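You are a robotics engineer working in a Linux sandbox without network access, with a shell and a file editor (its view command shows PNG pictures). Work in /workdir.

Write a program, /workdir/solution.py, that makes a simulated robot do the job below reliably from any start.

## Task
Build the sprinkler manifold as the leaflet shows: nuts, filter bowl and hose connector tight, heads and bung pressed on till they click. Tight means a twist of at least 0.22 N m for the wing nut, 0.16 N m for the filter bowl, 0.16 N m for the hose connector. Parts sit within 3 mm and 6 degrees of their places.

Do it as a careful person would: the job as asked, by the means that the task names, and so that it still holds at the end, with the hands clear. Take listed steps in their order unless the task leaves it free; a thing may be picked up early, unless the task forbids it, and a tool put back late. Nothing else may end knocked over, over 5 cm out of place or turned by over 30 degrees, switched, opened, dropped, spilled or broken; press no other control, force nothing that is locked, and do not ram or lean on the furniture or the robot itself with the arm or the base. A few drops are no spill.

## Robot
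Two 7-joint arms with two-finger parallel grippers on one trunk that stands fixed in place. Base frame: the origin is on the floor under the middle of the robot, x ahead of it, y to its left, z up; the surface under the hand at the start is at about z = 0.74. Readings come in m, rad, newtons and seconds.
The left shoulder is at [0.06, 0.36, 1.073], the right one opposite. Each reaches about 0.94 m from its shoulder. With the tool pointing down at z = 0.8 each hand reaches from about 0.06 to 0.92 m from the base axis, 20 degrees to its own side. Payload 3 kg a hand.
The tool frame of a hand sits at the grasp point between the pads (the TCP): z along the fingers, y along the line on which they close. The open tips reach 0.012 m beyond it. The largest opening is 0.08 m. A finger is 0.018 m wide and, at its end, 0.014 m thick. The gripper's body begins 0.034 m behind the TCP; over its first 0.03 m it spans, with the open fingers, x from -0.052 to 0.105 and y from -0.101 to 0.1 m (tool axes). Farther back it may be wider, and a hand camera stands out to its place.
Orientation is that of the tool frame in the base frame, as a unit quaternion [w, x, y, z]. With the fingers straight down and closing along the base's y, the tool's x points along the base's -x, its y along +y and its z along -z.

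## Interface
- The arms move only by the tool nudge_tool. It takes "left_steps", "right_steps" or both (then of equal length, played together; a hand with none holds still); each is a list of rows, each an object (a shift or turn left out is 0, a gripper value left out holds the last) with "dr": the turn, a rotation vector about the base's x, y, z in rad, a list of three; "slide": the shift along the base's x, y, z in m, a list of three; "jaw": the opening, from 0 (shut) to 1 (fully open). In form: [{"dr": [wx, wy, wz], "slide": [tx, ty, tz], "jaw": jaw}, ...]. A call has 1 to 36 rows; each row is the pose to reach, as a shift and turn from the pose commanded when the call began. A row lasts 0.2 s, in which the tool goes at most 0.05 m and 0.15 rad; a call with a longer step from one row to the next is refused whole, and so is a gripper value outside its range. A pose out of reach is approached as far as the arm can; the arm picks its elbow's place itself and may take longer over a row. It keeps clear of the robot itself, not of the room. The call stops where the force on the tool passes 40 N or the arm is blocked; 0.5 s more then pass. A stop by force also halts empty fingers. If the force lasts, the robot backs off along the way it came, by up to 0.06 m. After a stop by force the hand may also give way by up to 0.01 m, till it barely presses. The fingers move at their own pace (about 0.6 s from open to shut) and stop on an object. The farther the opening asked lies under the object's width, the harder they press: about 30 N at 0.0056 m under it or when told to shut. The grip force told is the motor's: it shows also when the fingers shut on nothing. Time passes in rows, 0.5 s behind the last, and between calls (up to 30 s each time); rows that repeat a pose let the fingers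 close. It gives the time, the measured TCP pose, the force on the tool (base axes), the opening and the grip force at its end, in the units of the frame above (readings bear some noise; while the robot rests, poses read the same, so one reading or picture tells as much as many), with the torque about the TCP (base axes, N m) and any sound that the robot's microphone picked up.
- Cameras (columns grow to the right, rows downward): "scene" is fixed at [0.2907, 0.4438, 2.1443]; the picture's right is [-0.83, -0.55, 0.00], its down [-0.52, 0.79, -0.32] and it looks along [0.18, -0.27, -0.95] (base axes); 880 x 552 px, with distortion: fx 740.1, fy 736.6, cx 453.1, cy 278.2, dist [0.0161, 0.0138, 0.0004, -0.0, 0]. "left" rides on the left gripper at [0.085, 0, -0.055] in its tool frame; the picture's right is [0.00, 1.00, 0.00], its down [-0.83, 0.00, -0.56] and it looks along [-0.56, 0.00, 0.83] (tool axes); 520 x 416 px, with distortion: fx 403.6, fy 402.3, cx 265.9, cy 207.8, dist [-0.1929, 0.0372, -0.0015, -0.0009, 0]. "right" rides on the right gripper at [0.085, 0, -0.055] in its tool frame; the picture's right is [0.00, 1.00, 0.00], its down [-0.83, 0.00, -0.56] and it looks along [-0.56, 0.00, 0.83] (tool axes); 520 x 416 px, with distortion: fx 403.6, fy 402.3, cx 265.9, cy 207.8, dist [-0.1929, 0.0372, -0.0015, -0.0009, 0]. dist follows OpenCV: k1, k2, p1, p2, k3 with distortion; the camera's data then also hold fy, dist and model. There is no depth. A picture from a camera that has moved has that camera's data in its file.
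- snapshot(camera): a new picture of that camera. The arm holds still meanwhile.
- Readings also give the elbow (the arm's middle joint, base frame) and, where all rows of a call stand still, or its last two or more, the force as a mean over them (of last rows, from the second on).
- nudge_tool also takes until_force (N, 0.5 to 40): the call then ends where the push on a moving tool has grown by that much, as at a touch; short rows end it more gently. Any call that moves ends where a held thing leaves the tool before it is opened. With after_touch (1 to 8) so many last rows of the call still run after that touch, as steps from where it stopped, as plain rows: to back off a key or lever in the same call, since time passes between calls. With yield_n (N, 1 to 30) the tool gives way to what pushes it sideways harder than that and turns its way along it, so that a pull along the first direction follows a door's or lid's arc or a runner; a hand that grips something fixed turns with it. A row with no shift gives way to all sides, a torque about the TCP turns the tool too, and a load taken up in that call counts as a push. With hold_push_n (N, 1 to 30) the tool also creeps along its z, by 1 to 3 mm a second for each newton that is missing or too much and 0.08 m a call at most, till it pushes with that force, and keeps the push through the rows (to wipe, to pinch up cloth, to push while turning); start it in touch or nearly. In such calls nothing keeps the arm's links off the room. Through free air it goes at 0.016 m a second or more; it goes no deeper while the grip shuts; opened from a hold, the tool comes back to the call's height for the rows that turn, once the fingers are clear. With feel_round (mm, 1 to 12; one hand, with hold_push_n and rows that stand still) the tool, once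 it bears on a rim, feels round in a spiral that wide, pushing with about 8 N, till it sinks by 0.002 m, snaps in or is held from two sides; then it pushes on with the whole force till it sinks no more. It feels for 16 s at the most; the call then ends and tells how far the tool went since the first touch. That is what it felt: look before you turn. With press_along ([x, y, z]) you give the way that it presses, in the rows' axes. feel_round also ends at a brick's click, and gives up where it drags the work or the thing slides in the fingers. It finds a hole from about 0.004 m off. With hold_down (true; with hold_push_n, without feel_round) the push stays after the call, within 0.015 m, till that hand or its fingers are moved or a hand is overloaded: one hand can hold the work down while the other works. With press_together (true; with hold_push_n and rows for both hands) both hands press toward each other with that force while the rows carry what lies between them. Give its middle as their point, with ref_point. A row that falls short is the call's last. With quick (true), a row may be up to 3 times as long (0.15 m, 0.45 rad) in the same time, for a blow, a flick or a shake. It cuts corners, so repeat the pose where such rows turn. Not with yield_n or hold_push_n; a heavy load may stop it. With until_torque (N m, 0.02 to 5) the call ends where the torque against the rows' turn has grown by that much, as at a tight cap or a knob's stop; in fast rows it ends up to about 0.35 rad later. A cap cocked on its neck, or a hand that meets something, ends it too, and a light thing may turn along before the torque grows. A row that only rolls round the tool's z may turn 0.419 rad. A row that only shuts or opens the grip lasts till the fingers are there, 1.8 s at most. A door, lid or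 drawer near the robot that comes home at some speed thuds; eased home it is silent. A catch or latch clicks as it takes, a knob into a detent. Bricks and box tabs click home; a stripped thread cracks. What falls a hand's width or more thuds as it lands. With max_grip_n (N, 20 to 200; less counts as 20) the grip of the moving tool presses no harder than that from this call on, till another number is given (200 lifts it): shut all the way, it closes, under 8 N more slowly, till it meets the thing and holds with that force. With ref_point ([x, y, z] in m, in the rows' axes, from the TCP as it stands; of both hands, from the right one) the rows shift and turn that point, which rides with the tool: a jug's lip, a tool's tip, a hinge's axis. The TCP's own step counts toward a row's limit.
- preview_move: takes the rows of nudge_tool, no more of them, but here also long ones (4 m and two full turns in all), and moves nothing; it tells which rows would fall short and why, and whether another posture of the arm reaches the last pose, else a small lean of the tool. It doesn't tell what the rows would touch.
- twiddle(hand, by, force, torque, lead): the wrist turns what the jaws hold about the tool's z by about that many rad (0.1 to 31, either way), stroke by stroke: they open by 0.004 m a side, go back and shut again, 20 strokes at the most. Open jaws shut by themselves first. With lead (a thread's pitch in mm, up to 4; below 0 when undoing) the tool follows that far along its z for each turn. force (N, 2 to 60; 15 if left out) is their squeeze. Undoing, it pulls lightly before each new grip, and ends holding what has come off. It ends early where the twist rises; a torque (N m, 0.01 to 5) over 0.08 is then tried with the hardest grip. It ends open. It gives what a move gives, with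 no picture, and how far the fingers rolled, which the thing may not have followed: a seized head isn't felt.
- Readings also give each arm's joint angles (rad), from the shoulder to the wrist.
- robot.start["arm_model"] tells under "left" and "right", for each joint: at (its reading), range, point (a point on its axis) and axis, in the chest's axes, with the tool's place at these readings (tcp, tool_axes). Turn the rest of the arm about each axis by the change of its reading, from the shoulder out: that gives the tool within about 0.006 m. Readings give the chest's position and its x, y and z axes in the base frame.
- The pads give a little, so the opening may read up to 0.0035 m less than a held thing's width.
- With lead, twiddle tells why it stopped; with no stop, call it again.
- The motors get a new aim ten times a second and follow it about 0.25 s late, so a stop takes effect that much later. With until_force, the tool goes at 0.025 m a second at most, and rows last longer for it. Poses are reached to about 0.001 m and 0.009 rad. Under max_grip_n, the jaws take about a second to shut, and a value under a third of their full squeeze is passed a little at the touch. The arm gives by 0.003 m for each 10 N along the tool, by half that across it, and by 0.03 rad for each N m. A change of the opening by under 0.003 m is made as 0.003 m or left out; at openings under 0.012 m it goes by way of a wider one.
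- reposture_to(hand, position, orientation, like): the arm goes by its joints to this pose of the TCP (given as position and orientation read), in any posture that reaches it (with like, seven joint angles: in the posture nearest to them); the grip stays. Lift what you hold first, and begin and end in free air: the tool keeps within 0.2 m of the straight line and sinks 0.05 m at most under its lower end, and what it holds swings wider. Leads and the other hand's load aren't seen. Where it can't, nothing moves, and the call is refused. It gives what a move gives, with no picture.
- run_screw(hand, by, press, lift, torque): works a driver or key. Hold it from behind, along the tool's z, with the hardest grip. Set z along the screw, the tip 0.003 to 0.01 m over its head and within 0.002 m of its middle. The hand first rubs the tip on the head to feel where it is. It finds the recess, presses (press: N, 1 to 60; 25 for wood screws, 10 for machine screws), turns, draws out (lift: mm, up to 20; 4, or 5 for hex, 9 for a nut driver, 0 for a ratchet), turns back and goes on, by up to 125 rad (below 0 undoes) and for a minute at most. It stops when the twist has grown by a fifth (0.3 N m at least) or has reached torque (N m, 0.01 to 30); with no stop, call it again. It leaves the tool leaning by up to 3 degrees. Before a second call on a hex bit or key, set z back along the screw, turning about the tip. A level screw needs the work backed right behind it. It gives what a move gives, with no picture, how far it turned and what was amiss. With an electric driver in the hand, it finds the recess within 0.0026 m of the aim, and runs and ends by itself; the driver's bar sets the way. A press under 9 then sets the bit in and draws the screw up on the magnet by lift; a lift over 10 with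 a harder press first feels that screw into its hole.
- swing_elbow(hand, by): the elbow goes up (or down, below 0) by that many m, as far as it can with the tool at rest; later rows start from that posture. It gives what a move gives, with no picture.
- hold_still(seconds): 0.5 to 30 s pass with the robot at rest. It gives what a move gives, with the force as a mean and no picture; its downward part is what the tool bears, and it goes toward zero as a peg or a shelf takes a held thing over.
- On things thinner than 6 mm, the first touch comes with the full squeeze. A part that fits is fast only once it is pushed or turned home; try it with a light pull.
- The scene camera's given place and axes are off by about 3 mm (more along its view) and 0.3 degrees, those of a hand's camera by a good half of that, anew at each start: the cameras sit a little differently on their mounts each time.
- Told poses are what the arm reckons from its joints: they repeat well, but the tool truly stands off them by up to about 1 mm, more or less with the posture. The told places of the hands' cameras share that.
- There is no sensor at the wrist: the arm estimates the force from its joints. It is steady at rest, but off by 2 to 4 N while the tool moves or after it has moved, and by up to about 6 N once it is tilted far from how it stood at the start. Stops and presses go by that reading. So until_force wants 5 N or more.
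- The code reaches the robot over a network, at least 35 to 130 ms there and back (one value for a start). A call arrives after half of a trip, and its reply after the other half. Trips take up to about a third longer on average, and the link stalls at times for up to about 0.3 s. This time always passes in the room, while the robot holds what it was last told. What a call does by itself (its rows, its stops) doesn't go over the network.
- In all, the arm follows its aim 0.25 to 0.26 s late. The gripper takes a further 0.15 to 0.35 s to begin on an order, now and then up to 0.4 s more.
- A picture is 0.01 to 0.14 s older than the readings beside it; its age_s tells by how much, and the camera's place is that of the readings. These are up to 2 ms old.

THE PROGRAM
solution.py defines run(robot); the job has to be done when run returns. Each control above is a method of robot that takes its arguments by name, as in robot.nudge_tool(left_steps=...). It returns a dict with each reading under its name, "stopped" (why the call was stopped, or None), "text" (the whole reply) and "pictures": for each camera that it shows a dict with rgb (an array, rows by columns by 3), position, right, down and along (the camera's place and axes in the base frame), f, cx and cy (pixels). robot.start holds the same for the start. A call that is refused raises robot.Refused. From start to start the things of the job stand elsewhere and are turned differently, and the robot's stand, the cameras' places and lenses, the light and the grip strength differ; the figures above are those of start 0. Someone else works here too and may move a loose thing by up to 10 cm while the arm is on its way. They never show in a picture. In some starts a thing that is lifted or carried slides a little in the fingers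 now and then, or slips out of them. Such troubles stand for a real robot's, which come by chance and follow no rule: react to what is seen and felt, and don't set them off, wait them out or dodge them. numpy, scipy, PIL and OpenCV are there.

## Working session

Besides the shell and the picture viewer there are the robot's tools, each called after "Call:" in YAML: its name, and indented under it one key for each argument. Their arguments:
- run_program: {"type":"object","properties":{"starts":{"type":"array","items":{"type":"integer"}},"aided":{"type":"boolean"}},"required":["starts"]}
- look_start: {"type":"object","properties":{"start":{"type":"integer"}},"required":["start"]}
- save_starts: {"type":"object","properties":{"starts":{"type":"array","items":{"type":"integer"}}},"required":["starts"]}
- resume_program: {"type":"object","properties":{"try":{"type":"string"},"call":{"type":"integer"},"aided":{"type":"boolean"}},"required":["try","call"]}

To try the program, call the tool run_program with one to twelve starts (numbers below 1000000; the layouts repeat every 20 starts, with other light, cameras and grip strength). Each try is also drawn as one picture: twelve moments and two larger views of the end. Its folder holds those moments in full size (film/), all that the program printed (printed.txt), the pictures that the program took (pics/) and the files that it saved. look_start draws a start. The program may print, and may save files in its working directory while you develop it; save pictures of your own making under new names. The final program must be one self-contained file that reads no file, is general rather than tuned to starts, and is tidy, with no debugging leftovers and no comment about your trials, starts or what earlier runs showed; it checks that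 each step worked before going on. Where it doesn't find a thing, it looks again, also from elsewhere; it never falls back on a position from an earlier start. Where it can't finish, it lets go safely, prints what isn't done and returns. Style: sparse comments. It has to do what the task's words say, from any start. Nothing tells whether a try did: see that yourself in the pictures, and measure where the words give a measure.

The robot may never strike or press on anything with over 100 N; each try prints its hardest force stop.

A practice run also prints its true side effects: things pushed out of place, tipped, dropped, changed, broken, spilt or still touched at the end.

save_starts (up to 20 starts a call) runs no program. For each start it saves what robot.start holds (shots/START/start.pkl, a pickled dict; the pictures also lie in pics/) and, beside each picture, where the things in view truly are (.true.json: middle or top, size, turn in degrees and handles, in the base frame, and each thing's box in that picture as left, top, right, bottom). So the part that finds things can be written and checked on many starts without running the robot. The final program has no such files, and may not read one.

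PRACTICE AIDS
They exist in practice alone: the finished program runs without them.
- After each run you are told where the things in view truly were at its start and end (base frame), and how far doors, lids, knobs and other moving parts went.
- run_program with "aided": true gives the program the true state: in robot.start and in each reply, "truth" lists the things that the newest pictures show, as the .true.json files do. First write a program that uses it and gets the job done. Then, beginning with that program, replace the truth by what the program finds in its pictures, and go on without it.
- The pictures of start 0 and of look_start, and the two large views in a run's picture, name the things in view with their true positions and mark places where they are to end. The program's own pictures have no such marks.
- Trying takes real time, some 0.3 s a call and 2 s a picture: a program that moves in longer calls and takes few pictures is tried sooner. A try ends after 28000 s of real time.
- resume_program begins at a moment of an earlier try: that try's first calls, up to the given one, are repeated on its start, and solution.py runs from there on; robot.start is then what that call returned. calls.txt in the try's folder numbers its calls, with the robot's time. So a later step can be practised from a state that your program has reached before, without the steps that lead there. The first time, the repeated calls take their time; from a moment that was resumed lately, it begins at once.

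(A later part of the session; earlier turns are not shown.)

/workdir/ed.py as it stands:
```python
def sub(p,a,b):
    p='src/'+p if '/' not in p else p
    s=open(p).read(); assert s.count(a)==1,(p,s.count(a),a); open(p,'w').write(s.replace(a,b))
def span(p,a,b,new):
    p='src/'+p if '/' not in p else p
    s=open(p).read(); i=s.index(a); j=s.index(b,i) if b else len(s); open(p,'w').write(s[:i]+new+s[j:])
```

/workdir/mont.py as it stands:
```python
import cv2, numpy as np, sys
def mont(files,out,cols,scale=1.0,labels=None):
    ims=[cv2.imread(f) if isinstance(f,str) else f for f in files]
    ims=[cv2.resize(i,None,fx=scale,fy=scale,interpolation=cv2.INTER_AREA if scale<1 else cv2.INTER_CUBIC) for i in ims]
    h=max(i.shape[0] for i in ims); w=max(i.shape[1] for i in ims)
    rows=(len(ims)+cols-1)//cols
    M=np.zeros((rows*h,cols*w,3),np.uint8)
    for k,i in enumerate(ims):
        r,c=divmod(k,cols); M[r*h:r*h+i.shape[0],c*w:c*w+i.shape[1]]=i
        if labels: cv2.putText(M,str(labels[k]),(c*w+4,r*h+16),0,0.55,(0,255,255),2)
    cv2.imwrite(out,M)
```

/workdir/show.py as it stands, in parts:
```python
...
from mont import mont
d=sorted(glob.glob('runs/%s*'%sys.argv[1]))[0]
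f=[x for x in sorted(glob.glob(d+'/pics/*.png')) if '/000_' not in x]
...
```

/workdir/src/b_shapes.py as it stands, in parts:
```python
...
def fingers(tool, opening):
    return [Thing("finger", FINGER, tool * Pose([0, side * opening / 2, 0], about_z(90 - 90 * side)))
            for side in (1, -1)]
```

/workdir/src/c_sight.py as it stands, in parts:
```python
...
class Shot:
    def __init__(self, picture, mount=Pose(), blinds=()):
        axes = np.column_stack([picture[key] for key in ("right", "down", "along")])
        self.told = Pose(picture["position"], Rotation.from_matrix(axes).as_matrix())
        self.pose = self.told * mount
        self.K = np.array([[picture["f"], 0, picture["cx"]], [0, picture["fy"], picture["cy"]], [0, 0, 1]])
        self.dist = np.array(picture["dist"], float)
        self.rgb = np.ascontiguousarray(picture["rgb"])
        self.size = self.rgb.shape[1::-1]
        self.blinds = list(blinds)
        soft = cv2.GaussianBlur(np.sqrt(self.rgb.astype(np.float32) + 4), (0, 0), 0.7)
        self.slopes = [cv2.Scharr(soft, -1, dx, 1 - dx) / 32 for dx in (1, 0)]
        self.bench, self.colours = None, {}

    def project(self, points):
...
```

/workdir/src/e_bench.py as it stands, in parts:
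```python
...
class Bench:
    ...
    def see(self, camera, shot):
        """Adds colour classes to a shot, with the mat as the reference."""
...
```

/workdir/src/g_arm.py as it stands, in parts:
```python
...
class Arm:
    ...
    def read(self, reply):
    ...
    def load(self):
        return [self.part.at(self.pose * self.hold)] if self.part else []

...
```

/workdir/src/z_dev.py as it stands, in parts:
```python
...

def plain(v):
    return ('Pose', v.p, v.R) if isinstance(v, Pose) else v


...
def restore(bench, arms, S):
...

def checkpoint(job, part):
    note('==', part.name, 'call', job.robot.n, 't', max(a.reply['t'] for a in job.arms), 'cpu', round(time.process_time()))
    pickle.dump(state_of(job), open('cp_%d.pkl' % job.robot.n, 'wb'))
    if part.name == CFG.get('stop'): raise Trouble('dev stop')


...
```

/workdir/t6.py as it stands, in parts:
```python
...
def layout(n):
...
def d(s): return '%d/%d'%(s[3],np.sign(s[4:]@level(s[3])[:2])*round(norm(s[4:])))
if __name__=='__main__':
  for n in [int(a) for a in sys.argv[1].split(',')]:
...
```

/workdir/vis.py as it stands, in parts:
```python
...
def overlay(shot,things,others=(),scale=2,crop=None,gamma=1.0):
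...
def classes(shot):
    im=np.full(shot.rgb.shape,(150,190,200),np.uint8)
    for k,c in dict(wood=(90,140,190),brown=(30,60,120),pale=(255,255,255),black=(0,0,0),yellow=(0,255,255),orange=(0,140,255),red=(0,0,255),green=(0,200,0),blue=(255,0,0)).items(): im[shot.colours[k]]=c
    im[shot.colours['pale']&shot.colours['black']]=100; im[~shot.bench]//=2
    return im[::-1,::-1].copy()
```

Call:
run_program:
  starts: [3]

```text
start 3: the program ran to its end; ended at 439 s after 151 calls; force stops 0; side effects: none; picture: runs/026_start3/film.png
truly, at the start (base frame, m): manifold pipe middle [0.5, 0.001, 0.775], turned -95.0 degrees; rubber grommet middle [0.45, -0.403, 0.763], turned -4.0 degrees; long riser middle [0.655, -0.308, 0.818], turned -95.0 degrees; rubber grommet middle [0.427, -0.283, 0.763], turned -141.0 degrees; short riser middle [0.609, -0.33, 0.792], turned -18.0 degrees; rubber grommet middle [0.519, -0.45, 0.763], turned -9.0 degrees; medium riser middle [0.661, -0.249, 0.808], turned -95.0 degrees; filter screen middle [0.604, 0.317, 0.779], turned 92.0 degrees; wing nut middle [0.568, 0.244, 0.759], turned -169.0 degrees; wing nut middle [0.484, 0.299, 0.759], turned 69.0 degrees; red sprinkler head middle [0.595, -0.376, 0.765], turned 173.0 degrees; green sprinkler head middle [0.423, -0.357, 0.765], turned -102.0 degrees; blue sprinkler head middle [0.701, -0.443, 0.765], turned -123.0 degrees; filter bowl middle [0.698, 0.404, 0.773], turned -138.0 degrees; hose connector middle [0.527, 0.364, 0.768], turned 47.0 degrees; flushing bung middle [0.538, 0.202, 0.765], turned -119.0 degrees
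truly, at the end (base frame, m): manifold pipe middle [0.635, -0.011, 0.8], turned -95.0 degrees; rubber grommet middle [0.45, -0.403, 0.763], turned -4.0 degrees; long riser middle [0.655, -0.308, 0.818], turned -95.0 degrees; rubber grommet middle [0.427, -0.283, 0.763], turned -141.0 degrees; short riser middle [0.609, -0.33, 0.792], turned -18.0 degrees; rubber grommet middle [0.519, -0.45, 0.763], turned -9.0 degrees; medium riser middle [0.661, -0.249, 0.808], turned -95.0 degrees; filter screen middle [0.604, 0.317, 0.779], turned 92.0 degrees; wing nut middle [0.568, 0.244, 0.759], turned -169.0 degrees; wing nut middle [0.484, 0.299, 0.759], turned 69.0 degrees; red sprinkler head middle [0.595, -0.376, 0.765], turned 173.0 degrees; green sprinkler head middle [0.423, -0.357, 0.765], turned -102.0 degrees; blue sprinkler head middle [0.701, -0.443, 0.765], turned -123.0 degrees; filter bowl middle [0.698, 0.404, 0.773], turned -138.0 degrees; hose connector middle [0.527, 0.364, 0.768], turned 47.0 degrees; flushing bung middle [0.538, 0.202, 0.765], turned -119.0 degrees
inspect left wing nut [(0.76, 90, -258, [-248.0, -102.0, 7.0])]
  strangers [[-268.55 -209.79   10.  ]
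 [-188.36 -211.3    10.  ]]
 survey: missing ["long riser's grommet"] weak []
 move right [102.11  -0.     0.  ] [84.87  0.    0.  ] 3.17 False t 140.8
  hover 0.6 (np.float64(0.36942675159235666), np.float64(1.0)) [-0.27 -0.25  0.  ]
the left wing nut is not where it was
 inspect left wing nut [(0.76, 90, -258, [-248.0, -102.0, 7.0])]
  strangers [[-268.64 -209.88   10.  ]
 [-189.13 -211.34   10.  ]]
 survey: missing ["long riser's grommet"] weak []
 move right [102.08  -0.     0.  ] [84.87  0.    0.  ] 3.17 False t 193.8
  hover 0.56 (np.float64(0.2611464968152866), np.float64(1.0)) [-0.3  -0.35  0.  ]
the left wing nut is not where it was
 inspect left wing nut [(0.76, 90, -258, [-248.0, -102.0, 7.0])]
  strangers [[-268.84 -209.86   10.  ]
 [-189.26 -211.44   10.  ]]
 survey: missing ["long riser's grommet"] weak []
 move right [101.96  -0.     0.  ] [84.87  0.    0.  ] 3.17 False t 239.8
  hover 0.56 (np.float64(0.3248407643312102), np.float64(1.0)) [-0.26 -0.36  0.  ]
the left wing nut is not where it was
 inspect left wing nut [(0.76, 90, -258, [-248.0, -102.0, 7.0])]
  strangers [[-269.42 -209.92   10.  ]
 [-189.19 -211.35   10.  ]]
 survey: missing ["long riser's grommet"] weak []
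 move right [101.81  -0.     0.  ] [84.87  0.    0.  ] 3.17 False t 293.0
  hover 0.56 (np.float64(0.267515923566879), np.float64(1.0)) [0.28 0.08 0.  ]
the left wing nut is not where it was
 inspect left wing nut [(0.75, 90, -258, [-248.0, -102.0, 7.0])]
  strangers [[-268.79 -209.85   10.  ]
 [-189.67 -211.44   10.  ]]
 survey: missing ["long riser's grommet"] weak []
 move right [102.1  -0.    0. ] [84.87  0.    0.  ] 3.17 False t 344.9
  hover 0.58 (np.float64(0.27388535031847133), np.float64(1.0)) [-0.13 -0.01  0.  ]
the left wing nut is not where it was
 inspect left wing nut [(0.76, 90, -258, [-248.0, -102.0, 7.0])]
  strangers [[-269.02 -209.9    10.  ]
 [-189.62 -211.33   10.  ]]
 survey: missing [] weak []
 move right [102.14  -2.1    9.78] [174.87  -9.96   0.89] 3.12 False t 398.0
  hover 0.61 (np.float64(0.18064516129032257), np.float64(1.0)) [-0.2  -0.34  0.  ]
the left wing nut is not where it was
not done: ['left wing nut', 'right wing nut', 'filter screen', 'filter bowl', 'bung', 'hose connector', "short riser's grommet", "medium riser's grommet", "long riser's grommet", 'short riser', 'medium riser', 'long riser', 'green head', 'blue head', 'red head']
```

```bash
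cd /workdir && head -40 runs/026_start3/printed.txt; ls runs/026_start3 runs/026_start3/pics | head -40
```

```text
 calib right [ 2.04 -0.35 -2.15] 0.71
 calib left [ 0.8  -0.82  4.36] 0.65
 survey: missing ["long riser's grommet"] weak []
== pipe call 28 t 56.9 cpu 34
 inspect pipe [(0.72, 0, -95, [1.0, -148.0, 23.0])]
 move right [-5.16  0.   -0.  ] [-5.13  0.   -0.  ] 7.86 True t 35.2
  picked 0.69 28.8 [ 0.25  0.22 -0.05]
  hold 0.67 [-0.23 -0.08  0.19] 0.67 [-0.28 -0.06  0.19] 0.15
  push 7 -0.17 [-1.7  0.6 -2.6]
  seen 0.65 0.76 [-0.15  0.35  0.06] -94.93 t 123.1
== left wing nut call 47 t 123.1 cpu 40
 inspect left wing nut [(0.76, 90, -258, [-248.0, -102.0, 7.0])]
  strangers [[-268.55 -209.79   10.  ]
 [-188.36 -211.3    10.  ]]
 survey: missing ["long riser's grommet"] weak []
 move right [102.11  -0.     0.  ] [84.87  0.    0.  ] 3.17 False t 140.8
  hover 0.6 (np.float64(0.36942675159235666), np.float64(1.0)) [-0.27 -0.25  0.  ]
the left wing nut is not where it was
 inspect left wing nut [(0.76, 90, -258, [-248.0, -102.0, 7.0])]
  strangers [[-268.64 -209.88   10.  ]
 [-189.13 -211.34   10.  ]]
 survey: missing ["long riser's grommet"] weak []
 move right [102.08  -0.     0.  ] [84.87  0.    0.  ] 3.17 False t 193.8
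  hover 0.56 (np.float64(0.2611464968152866), np.float64(1.0)) [-0.3  -0.35  0.  ]
the left wing nut is not where it was
 inspect left wing nut [(0.76, 90, -258, [-248.0, -102.0, 7.0])]
  strangers [[-268.84 -209.86   10.  ]
 [-189.26 -211.44   10.  ]]
 survey: missing ["long riser's grommet"] weak []
 move right [101.96  -0.     0.  ] [84.87  0.    0.  ] 3.17 False t 239.8
  hover 0.56 (np.float64(0.3248407643312102), np.float64(1.0)) [-0.26 -0.36  0.  ]
the left wing nut is not where it was
 inspect left wing nut [(0.76, 90, -258, [-248.0, -102.0, 7.0])]
  strangers [[-269.42 -209.92   10.  ]
 [-189.19 -211.35   10.  ]]
 survey: missing ["long riser's grommet"] weak []
 move right [101.81  -0.     0.  ] [84.87  0.    0.  ] 3.17 False t 293.0
  hover 0.56 (np.float64(0.267515923566879), np.float64(1.0)) [0.28 0.08 0.  ]
the left wing nut is not where it was
 inspect left wing nut [(0.75, 90, -258, [-248.0, -102.0, 7.0])]
runs/026_start3:
calls.txt
cp_28.pkl
cp_47.pkl
film
film.png
pics
printed.txt
shots.pkl
solution.py

runs/026_start3/pics:
000_left.json
000_left.png
000_right.json
000_right.png
000_scene.json
000_scene.png
002_left.json
002_left.png
004_right.json
004_right.png
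008_right.json
008_right.png
011_right.json
011_right.png
013_right.json
013_right.png
017_right.json
017_right.png
020_right.json
020_right.png
024_left.json
024_left.png
027_left.json
027_left.png
029_left.json
029_left.png
033_left.json
033_left.png
```

```bash
cd /workdir && cat vis.py; cat t5.py
```

```text
from dev import *
import time
for _f in sorted(glob.glob('src/[a-y]_*.py')): exec(compile(open(_f).read(),_f,'exec'))
def mkshot(x,mount=None):
    p=dict(x['pic']); p['rgb']=cv2.imread(x['file'])[:,:,::-1]
    return Shot(p,mount or Pose(),fingers(Pose(x['p'],x['R']),x['open']))
def tname(n):
    for k,v in (('grommet','rubber grommet'),('nut','wing nut'),('bung','flushing bung'),('pipe','manifold pipe'),('slab','mounting slab')):
        if n.endswith(k): return v
    return n.replace(' head',' sprinkler head')
def overlay(shot,things,others=(),scale=2,crop=None,gamma=1.0):
    im=cv2.resize(shot.rgb[:,:,::-1],None,fx=scale,fy=scale,interpolation=cv2.INTER_CUBIC)
    if gamma!=1: im=(255*(im/255.)**gamma).astype(np.uint8)
    for t in things:
        _,px,_=shot.contour(t,[o for o in list(things)+list(others) if o is not t])
        for p in px: cv2.circle(im,tuple((((p+0.5)*scale-0.5)*8).round().astype(int)),5,(255,255,0),-1,cv2.LINE_AA,3)
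    if crop:
        c=(shot.project(things[0].centre)*scale).astype(int); h=crop*scale
        im=cv2.copyMakeBorder(im,2*h,2*h,2*h,2*h,cv2.BORDER_CONSTANT); c=c.clip(-h,np.array(shot.size)*scale+h)+2*h; im=im[c[1]-h:c[1]+h,c[0]-h:c[0]+h]
    return im[::-1,::-1].copy()
def classes(shot):
    im=np.full(shot.rgb.shape,(150,190,200),np.uint8)
    for k,c in dict(wood=(90,140,190),brown=(30,60,120),pale=(255,255,255),black=(0,0,0),yellow=(0,255,255),orange=(0,140,255),red=(0,0,255),green=(0,200,0),blue=(255,0,0)).items(): im[shot.colours[k]]=c
    im[shot.colours['pale']&shot.colours['black']]=100; im[~shot.bench]//=2
    return im[::-1,::-1].copy()
from vis import *
import sys
D=dataset(); CAL=pickle.load(open('cal.pkl','rb'))
ims=[]
for s in ([int(a) for a in sys.argv[1].split(',')] if len(sys.argv)>1 else D):
    L=D[s]; B=Bench(); t0=time.time()
    X=[x for x in L['shots'] if x['tag']=='first']
    S=[B.see(x['side'],mkshot(x)) for x in X]
    B.find([B.slab],S); B.frame=B.slab.pose
    S=[B.see(x['side'],mkshot(x)) for x in X]
    B.find([B.pipe],S); t1=time.time()
    _,pp,sp=[Pose(*p) for p in CAL[s,'left']]
    out=[s,'slab',B.slab.score,(B.slab.pose.p-sp.p)*1000,B.slab.pose.yaw-sp.yaw,'pipe',B.pipe.score,(B.pipe.pose.p-pp.p)*1000,wrap(B.pipe.pose.yaw-pp.yaw),t1-t0]
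    note(*out); B.slab.pose=B.frame=sp; B.pipe.pose=pp; B.rejected=[]
    X=[x for x in L['shots'] if x['tag'] in('survey',)]
    S=[B.see(x['side'],mkshot(x,Pose(*CAL[s,x['side']][0]))) for x in X]
    B.find([B.block],S); B.find(B.parts,S); T=sum([x['truth'] for x in X],[])
    o=['block %.2f %s'%(B.block.score,(sp.inverse()(B.block.pose.p)*1000).round()[:2])]
    for p in B.parts[1:]:
        if not p.pose: o.append('MISSING '+p.name); continue
        t=min([t for t in T if t['name']==tname(p.name)],key=lambda t:norm(t['centre']-p.centre)); e=norm(t['centre']-p.centre)*1000
        if e>2.5 or abs(t['tilt']-p.pose.tilt)>5 or p.score<0.68: o.append('%s %.2f e%.1f tilt %d/%d'%(p.name,p.score,e,p.pose.tilt,t['tilt']))
    print('    %.0fs'%(time.time()-t1),o,[(g.name,round(float(sc),2)) for sc,g in B.rejected if sc>0.58])
    if len(sys.argv)>1: ims+=[classes(x) for x in S]+[overlay(x,B.things()[:-1],scale=1) for x in S]
if ims: mont(ims,'v/a.png',4,0.9)
```

```bash
cd /workdir && cat > rp.py <<'EOF'
"""./py rp.py RUN calls [thing] [crop] : overlay + classes for pictures of a run"""
from vis import *
import sys, os
_src=open('src/z_dev.py').read()
exec(_src[_src.index('def plain'):_src.index('def checkpoint')])
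def rundir(r): return sorted(glob.glob('runs/%s*'%r))[0] if '_' not in r else 'runs/'+r
def records(r):
    d=rundir(r); out={}
    with open(d+'/shots.pkl','rb') as f:
        while True:
            try: n,side,pic,S=pickle.load(f)
            except EOFError: break
            out[S['n']]=(d,side,pic,S)
    return out
def picfile(rec):
    d,side,pic,S=rec
    f='%s/pics/%03d_%s.png'%(d,S['n'],side)
    if not os.path.exists(f):
        for g in sorted(glob.glob(d+'/pics/*_%s.json'%side)):
            j=json.load(open(g))
            if np.allclose(j['position'],pic['position'],atol=2e-4) and np.allclose(j['along'],pic['along'],atol=1e-3): return g[:-5]+'.png'
    return f
def world(rec):
    d,side,pic,S=rec
    B=Bench(); A=[object.__new__(Arm) for _ in range(2)]; restore(B,A,S); arm=A[side=='right']
    p=dict(pic); p['rgb']=cv2.imread(picfile(rec))[:,:,::-1]
    shot=B.see(side,Shot(p,arm.mount,fingers(arm.pose,arm.opening)))
    return B,A,arm,shot
if __name__=='__main__':
    R=records(sys.argv[1])
    if len(sys.argv)<3: print({k:v[1][0] for k,v in R.items()}); sys.exit()
    ims=[];lab=[]
    mode=sys.argv[5] if len(sys.argv)>5 else 'oc'
    for k in [int(a) for a in sys.argv[2].split(',')]:
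        B,A,arm,shot=world(R[k])
        things=[t for t in B.things(*arm.load) if t.name!='leaflet']+arm.load
        crop=int(sys.argv[4]) if len(sys.argv)>4 and sys.argv[4]!='0' else None
        if len(sys.argv)>3 and sys.argv[3]: things.sort(key=lambda t:t.name!=sys.argv[3])
        sc=max(1,round(200/crop)) if crop else 1
        def cut(im):
            im=cv2.resize(im[::-1,::-1],None,fx=sc,fy=sc,interpolation=cv2.INTER_NEAREST)
            if crop:
                c=(shot.project(things[0].centre)*sc).astype(int); h=crop*sc
                im=cv2.copyMakeBorder(im,2*h,2*h,2*h,2*h,cv2.BORDER_CONSTANT); c=c.clip(-h,np.array(shot.size)*sc+h)+2*h; im=im[c[1]-h:c[1]+h,c[0]-h:c[0]+h]
            return im[::-1,::-1].copy()
        if 'r' in mode: ims.append(cut(shot.rgb[::-1,::-1,::-1])); lab.append(str(k))
        if 'o' in mode: ims.append(overlay(shot,things,scale=sc,crop=crop)); lab.append(str(k))
        if 'c' in mode: ims.append(cut(classes(shot))); lab.append(str(k))
    mont(ims,'v/a.png',min(len(ims),4 if ims[0].shape[1]<450 else 3) if len(ims)!=4 or ims[0].shape[1]<450 else 2,1,lab)
EOF
./py rp.py 026; sed -n 1,75p runs/026_start3/calls.txt | cut -c1-150
```

```text
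{2: 'l', 4: 'r', 7: 'r', 9: 'r', 11: 'r', 14: 'r', 16: 'r', 19: 'l', 21: 'l', 23: 'l', 26: 'l', 28: 'l', 30: 'l', 32: 'l', 35: 'r', 39: 'r', 41: 'r', 47: 'r', 50: 'r', 52: 'r', 54: 'r', 56: 'r', 59: 'l', 61: 'l', 64: 'r', 67: 'r', 69: 'r', 71: 'r', 73: 'r', 76: 'l', 78: 'l', 81: 'r', 84: 'r', 86: 'r', 88: 'r', 90: 'r', 93: 'l', 95: 'l', 98: 'r', 101: 'r', 103: 'r', 105: 'r', 107: 'r', 110: 'l', 112: 'l', 115: 'r', 118: 'r', 120: 'r', 122: 'r', 124: 'r', 127: 'l', 129: 'l', 132: 'r', 135: 'r', 137: 'r', 139: 'r', 141: 'r', 144: 'l', 146: 'l', 149: 'r'}
1 1.6 s nudge_tool
2 1.7 s snapshot
3 3.6 s nudge_tool
4 3.7 s snapshot
5 11.7 s nudge_tool
6 15.5 s nudge_tool
7 15.6 s snapshot
8 20.9 s nudge_tool
9 21.0 s snapshot
10 24.6 s nudge_tool
11 24.6 s snapshot
12 27.1 s nudge_tool
13 30.0 s nudge_tool
14 30.1 s snapshot
15 33.0 s nudge_tool
16 33.0 s snapshot
17 35.2 s nudge_tool
18 39.4 s nudge_tool
19 39.5 s snapshot
20 44.9 s nudge_tool
21 44.9 s snapshot
22 48.5 s nudge_tool
23 48.5 s snapshot
24 51.1 s nudge_tool
25 53.9 s nudge_tool
26 54.0 s snapshot
27 56.9 s nudge_tool
28 57.0 s snapshot
29 85.8 s nudge_tool
30 85.9 s snapshot
31 89.9 s nudge_tool
32 90.0 s snapshot
33 97.5 s nudge_tool
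34 102.8 s nudge_tool
35 102.9 s snapshot
36 103.9 s nudge_tool
37 106.7 s nudge_tool
38 107.9 s nudge_tool
39 108.0 s snapshot
40 111.2 s nudge_tool
41 111.3 s snapshot
42 112.9 s nudge_tool
43 113.7 s nudge_tool
44 120.9 s nudge_tool
45 122.1 s nudge_tool
46 123.1 s nudge_tool
47 123.2 s snapshot
48 124.8 s nudge_tool
49 127.8 s nudge_tool
50 127.9 s snapshot
51 131.0 s nudge_tool
52 131.1 s snapshot
53 135.6 s nudge_tool
54 135.7 s snapshot
55 138.6 s nudge_tool
56 138.7 s snapshot
57 140.8 s nudge_tool
58 144.1 s nudge_tool
59 144.2 s snapshot
60 147.2 s nudge_tool
61 147.2 s snapshot
62 169.0 s nudge_tool
63 175.5 s nudge_tool
64 175.6 s snapshot
65 176.8 s nudge_tool
66 180.8 s nudge_tool
67 180.9 s snapshot
68 183.9 s nudge_tool
69 184.0 s snapshot
70 188.6 s nudge_tool
71 188.7 s snapshot
72 191.6 s nudge_tool
73 191.7 s snapshot
74 193.8 s nudge_tool
75 197.1 s nudge_tool
```

```bash
cd /workdir && ./py - <<'EOF'
from ed import *
sub('./rp.py',"out[S['n']]=(d,side,pic,S)\n    return out","out[S['n']]=(d,side,pic,S)\n    F=[f for f in sorted(glob.glob(d+'/pics/*.png'),key=lambda f:int(f.split('/')[-1].split('_')[0])) if '/000_' not in f]\n    for k,f in zip(list(out)[::-1],F[::-1]): out[k][3]['file']=f\n    return out")
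span('./rp.py',"    f='%s/pics/%03d","def world","    return S['file']\n")
EOF
./py rp.py 026 50,52,64 "left wing nut" 50 roc
```

```text
(no output)
```

View /workdir/v/a.png

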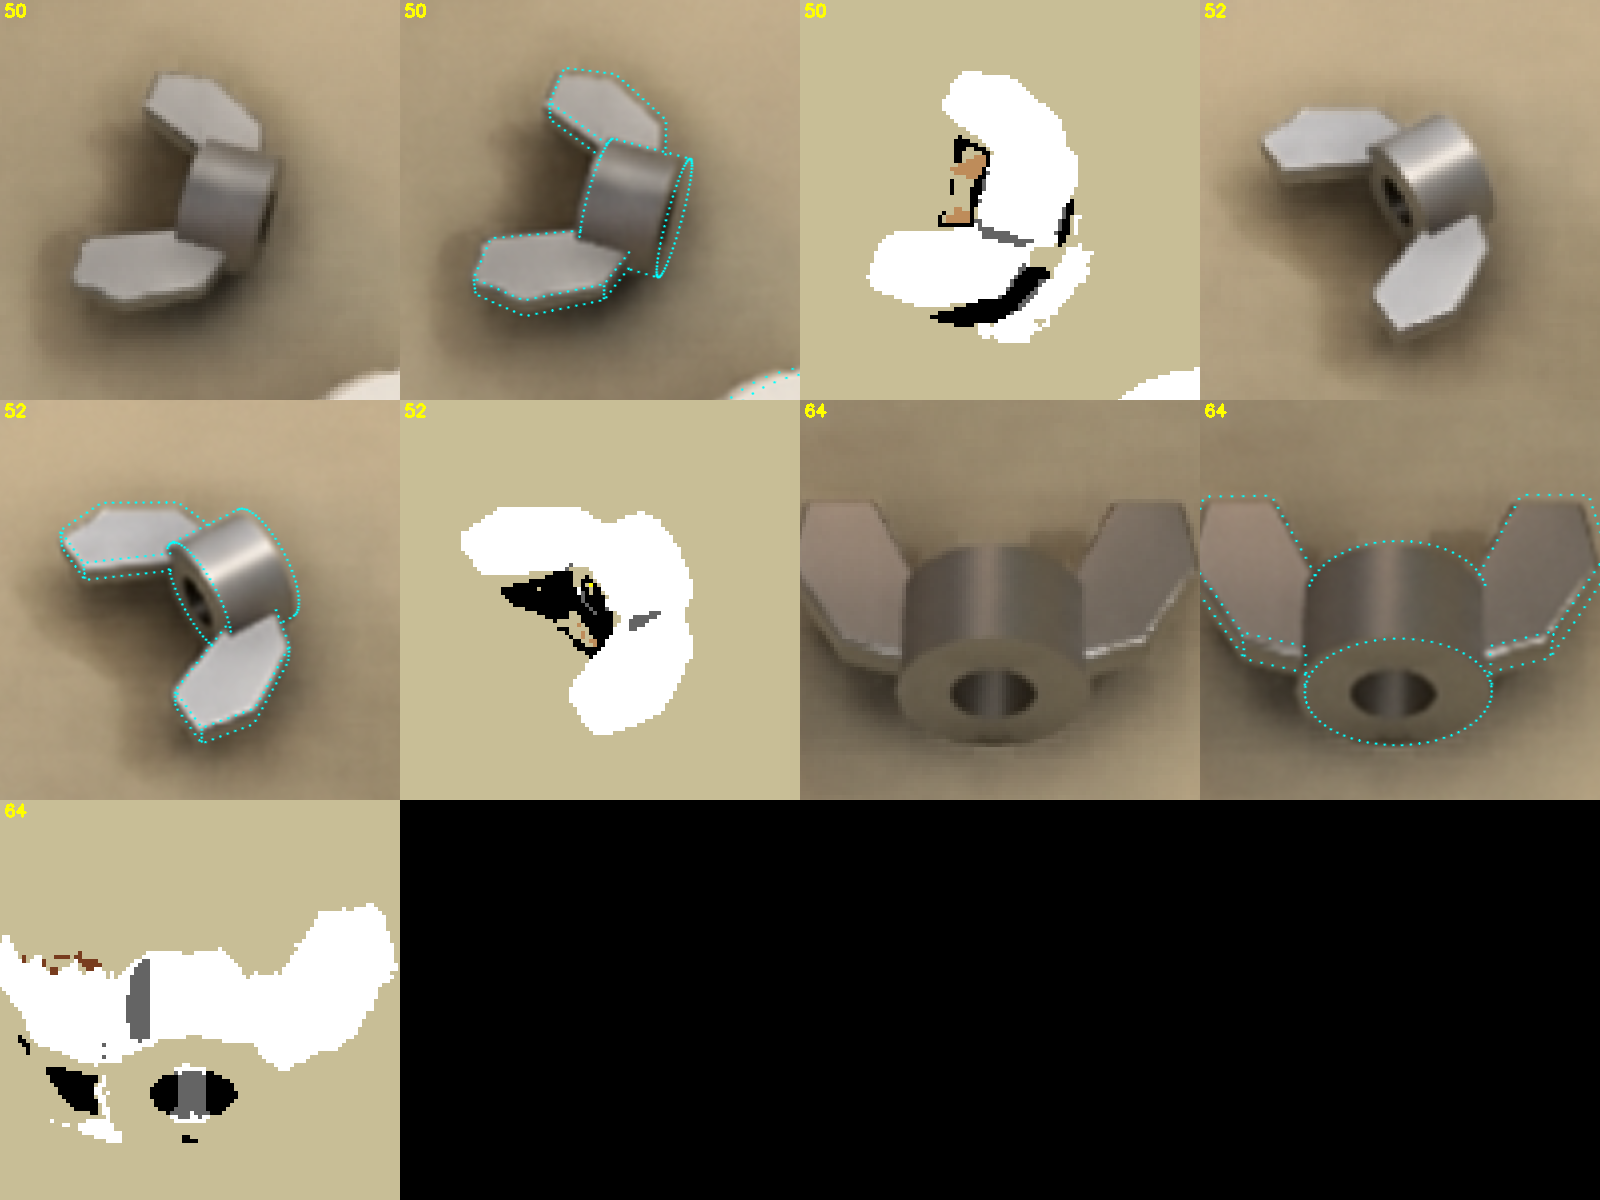

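```bash
cd /workdir && ./py rp.py 026 50,14,16,54 "" 0 oc
```

```text
(no output)
```

View /workdir/v/a.png

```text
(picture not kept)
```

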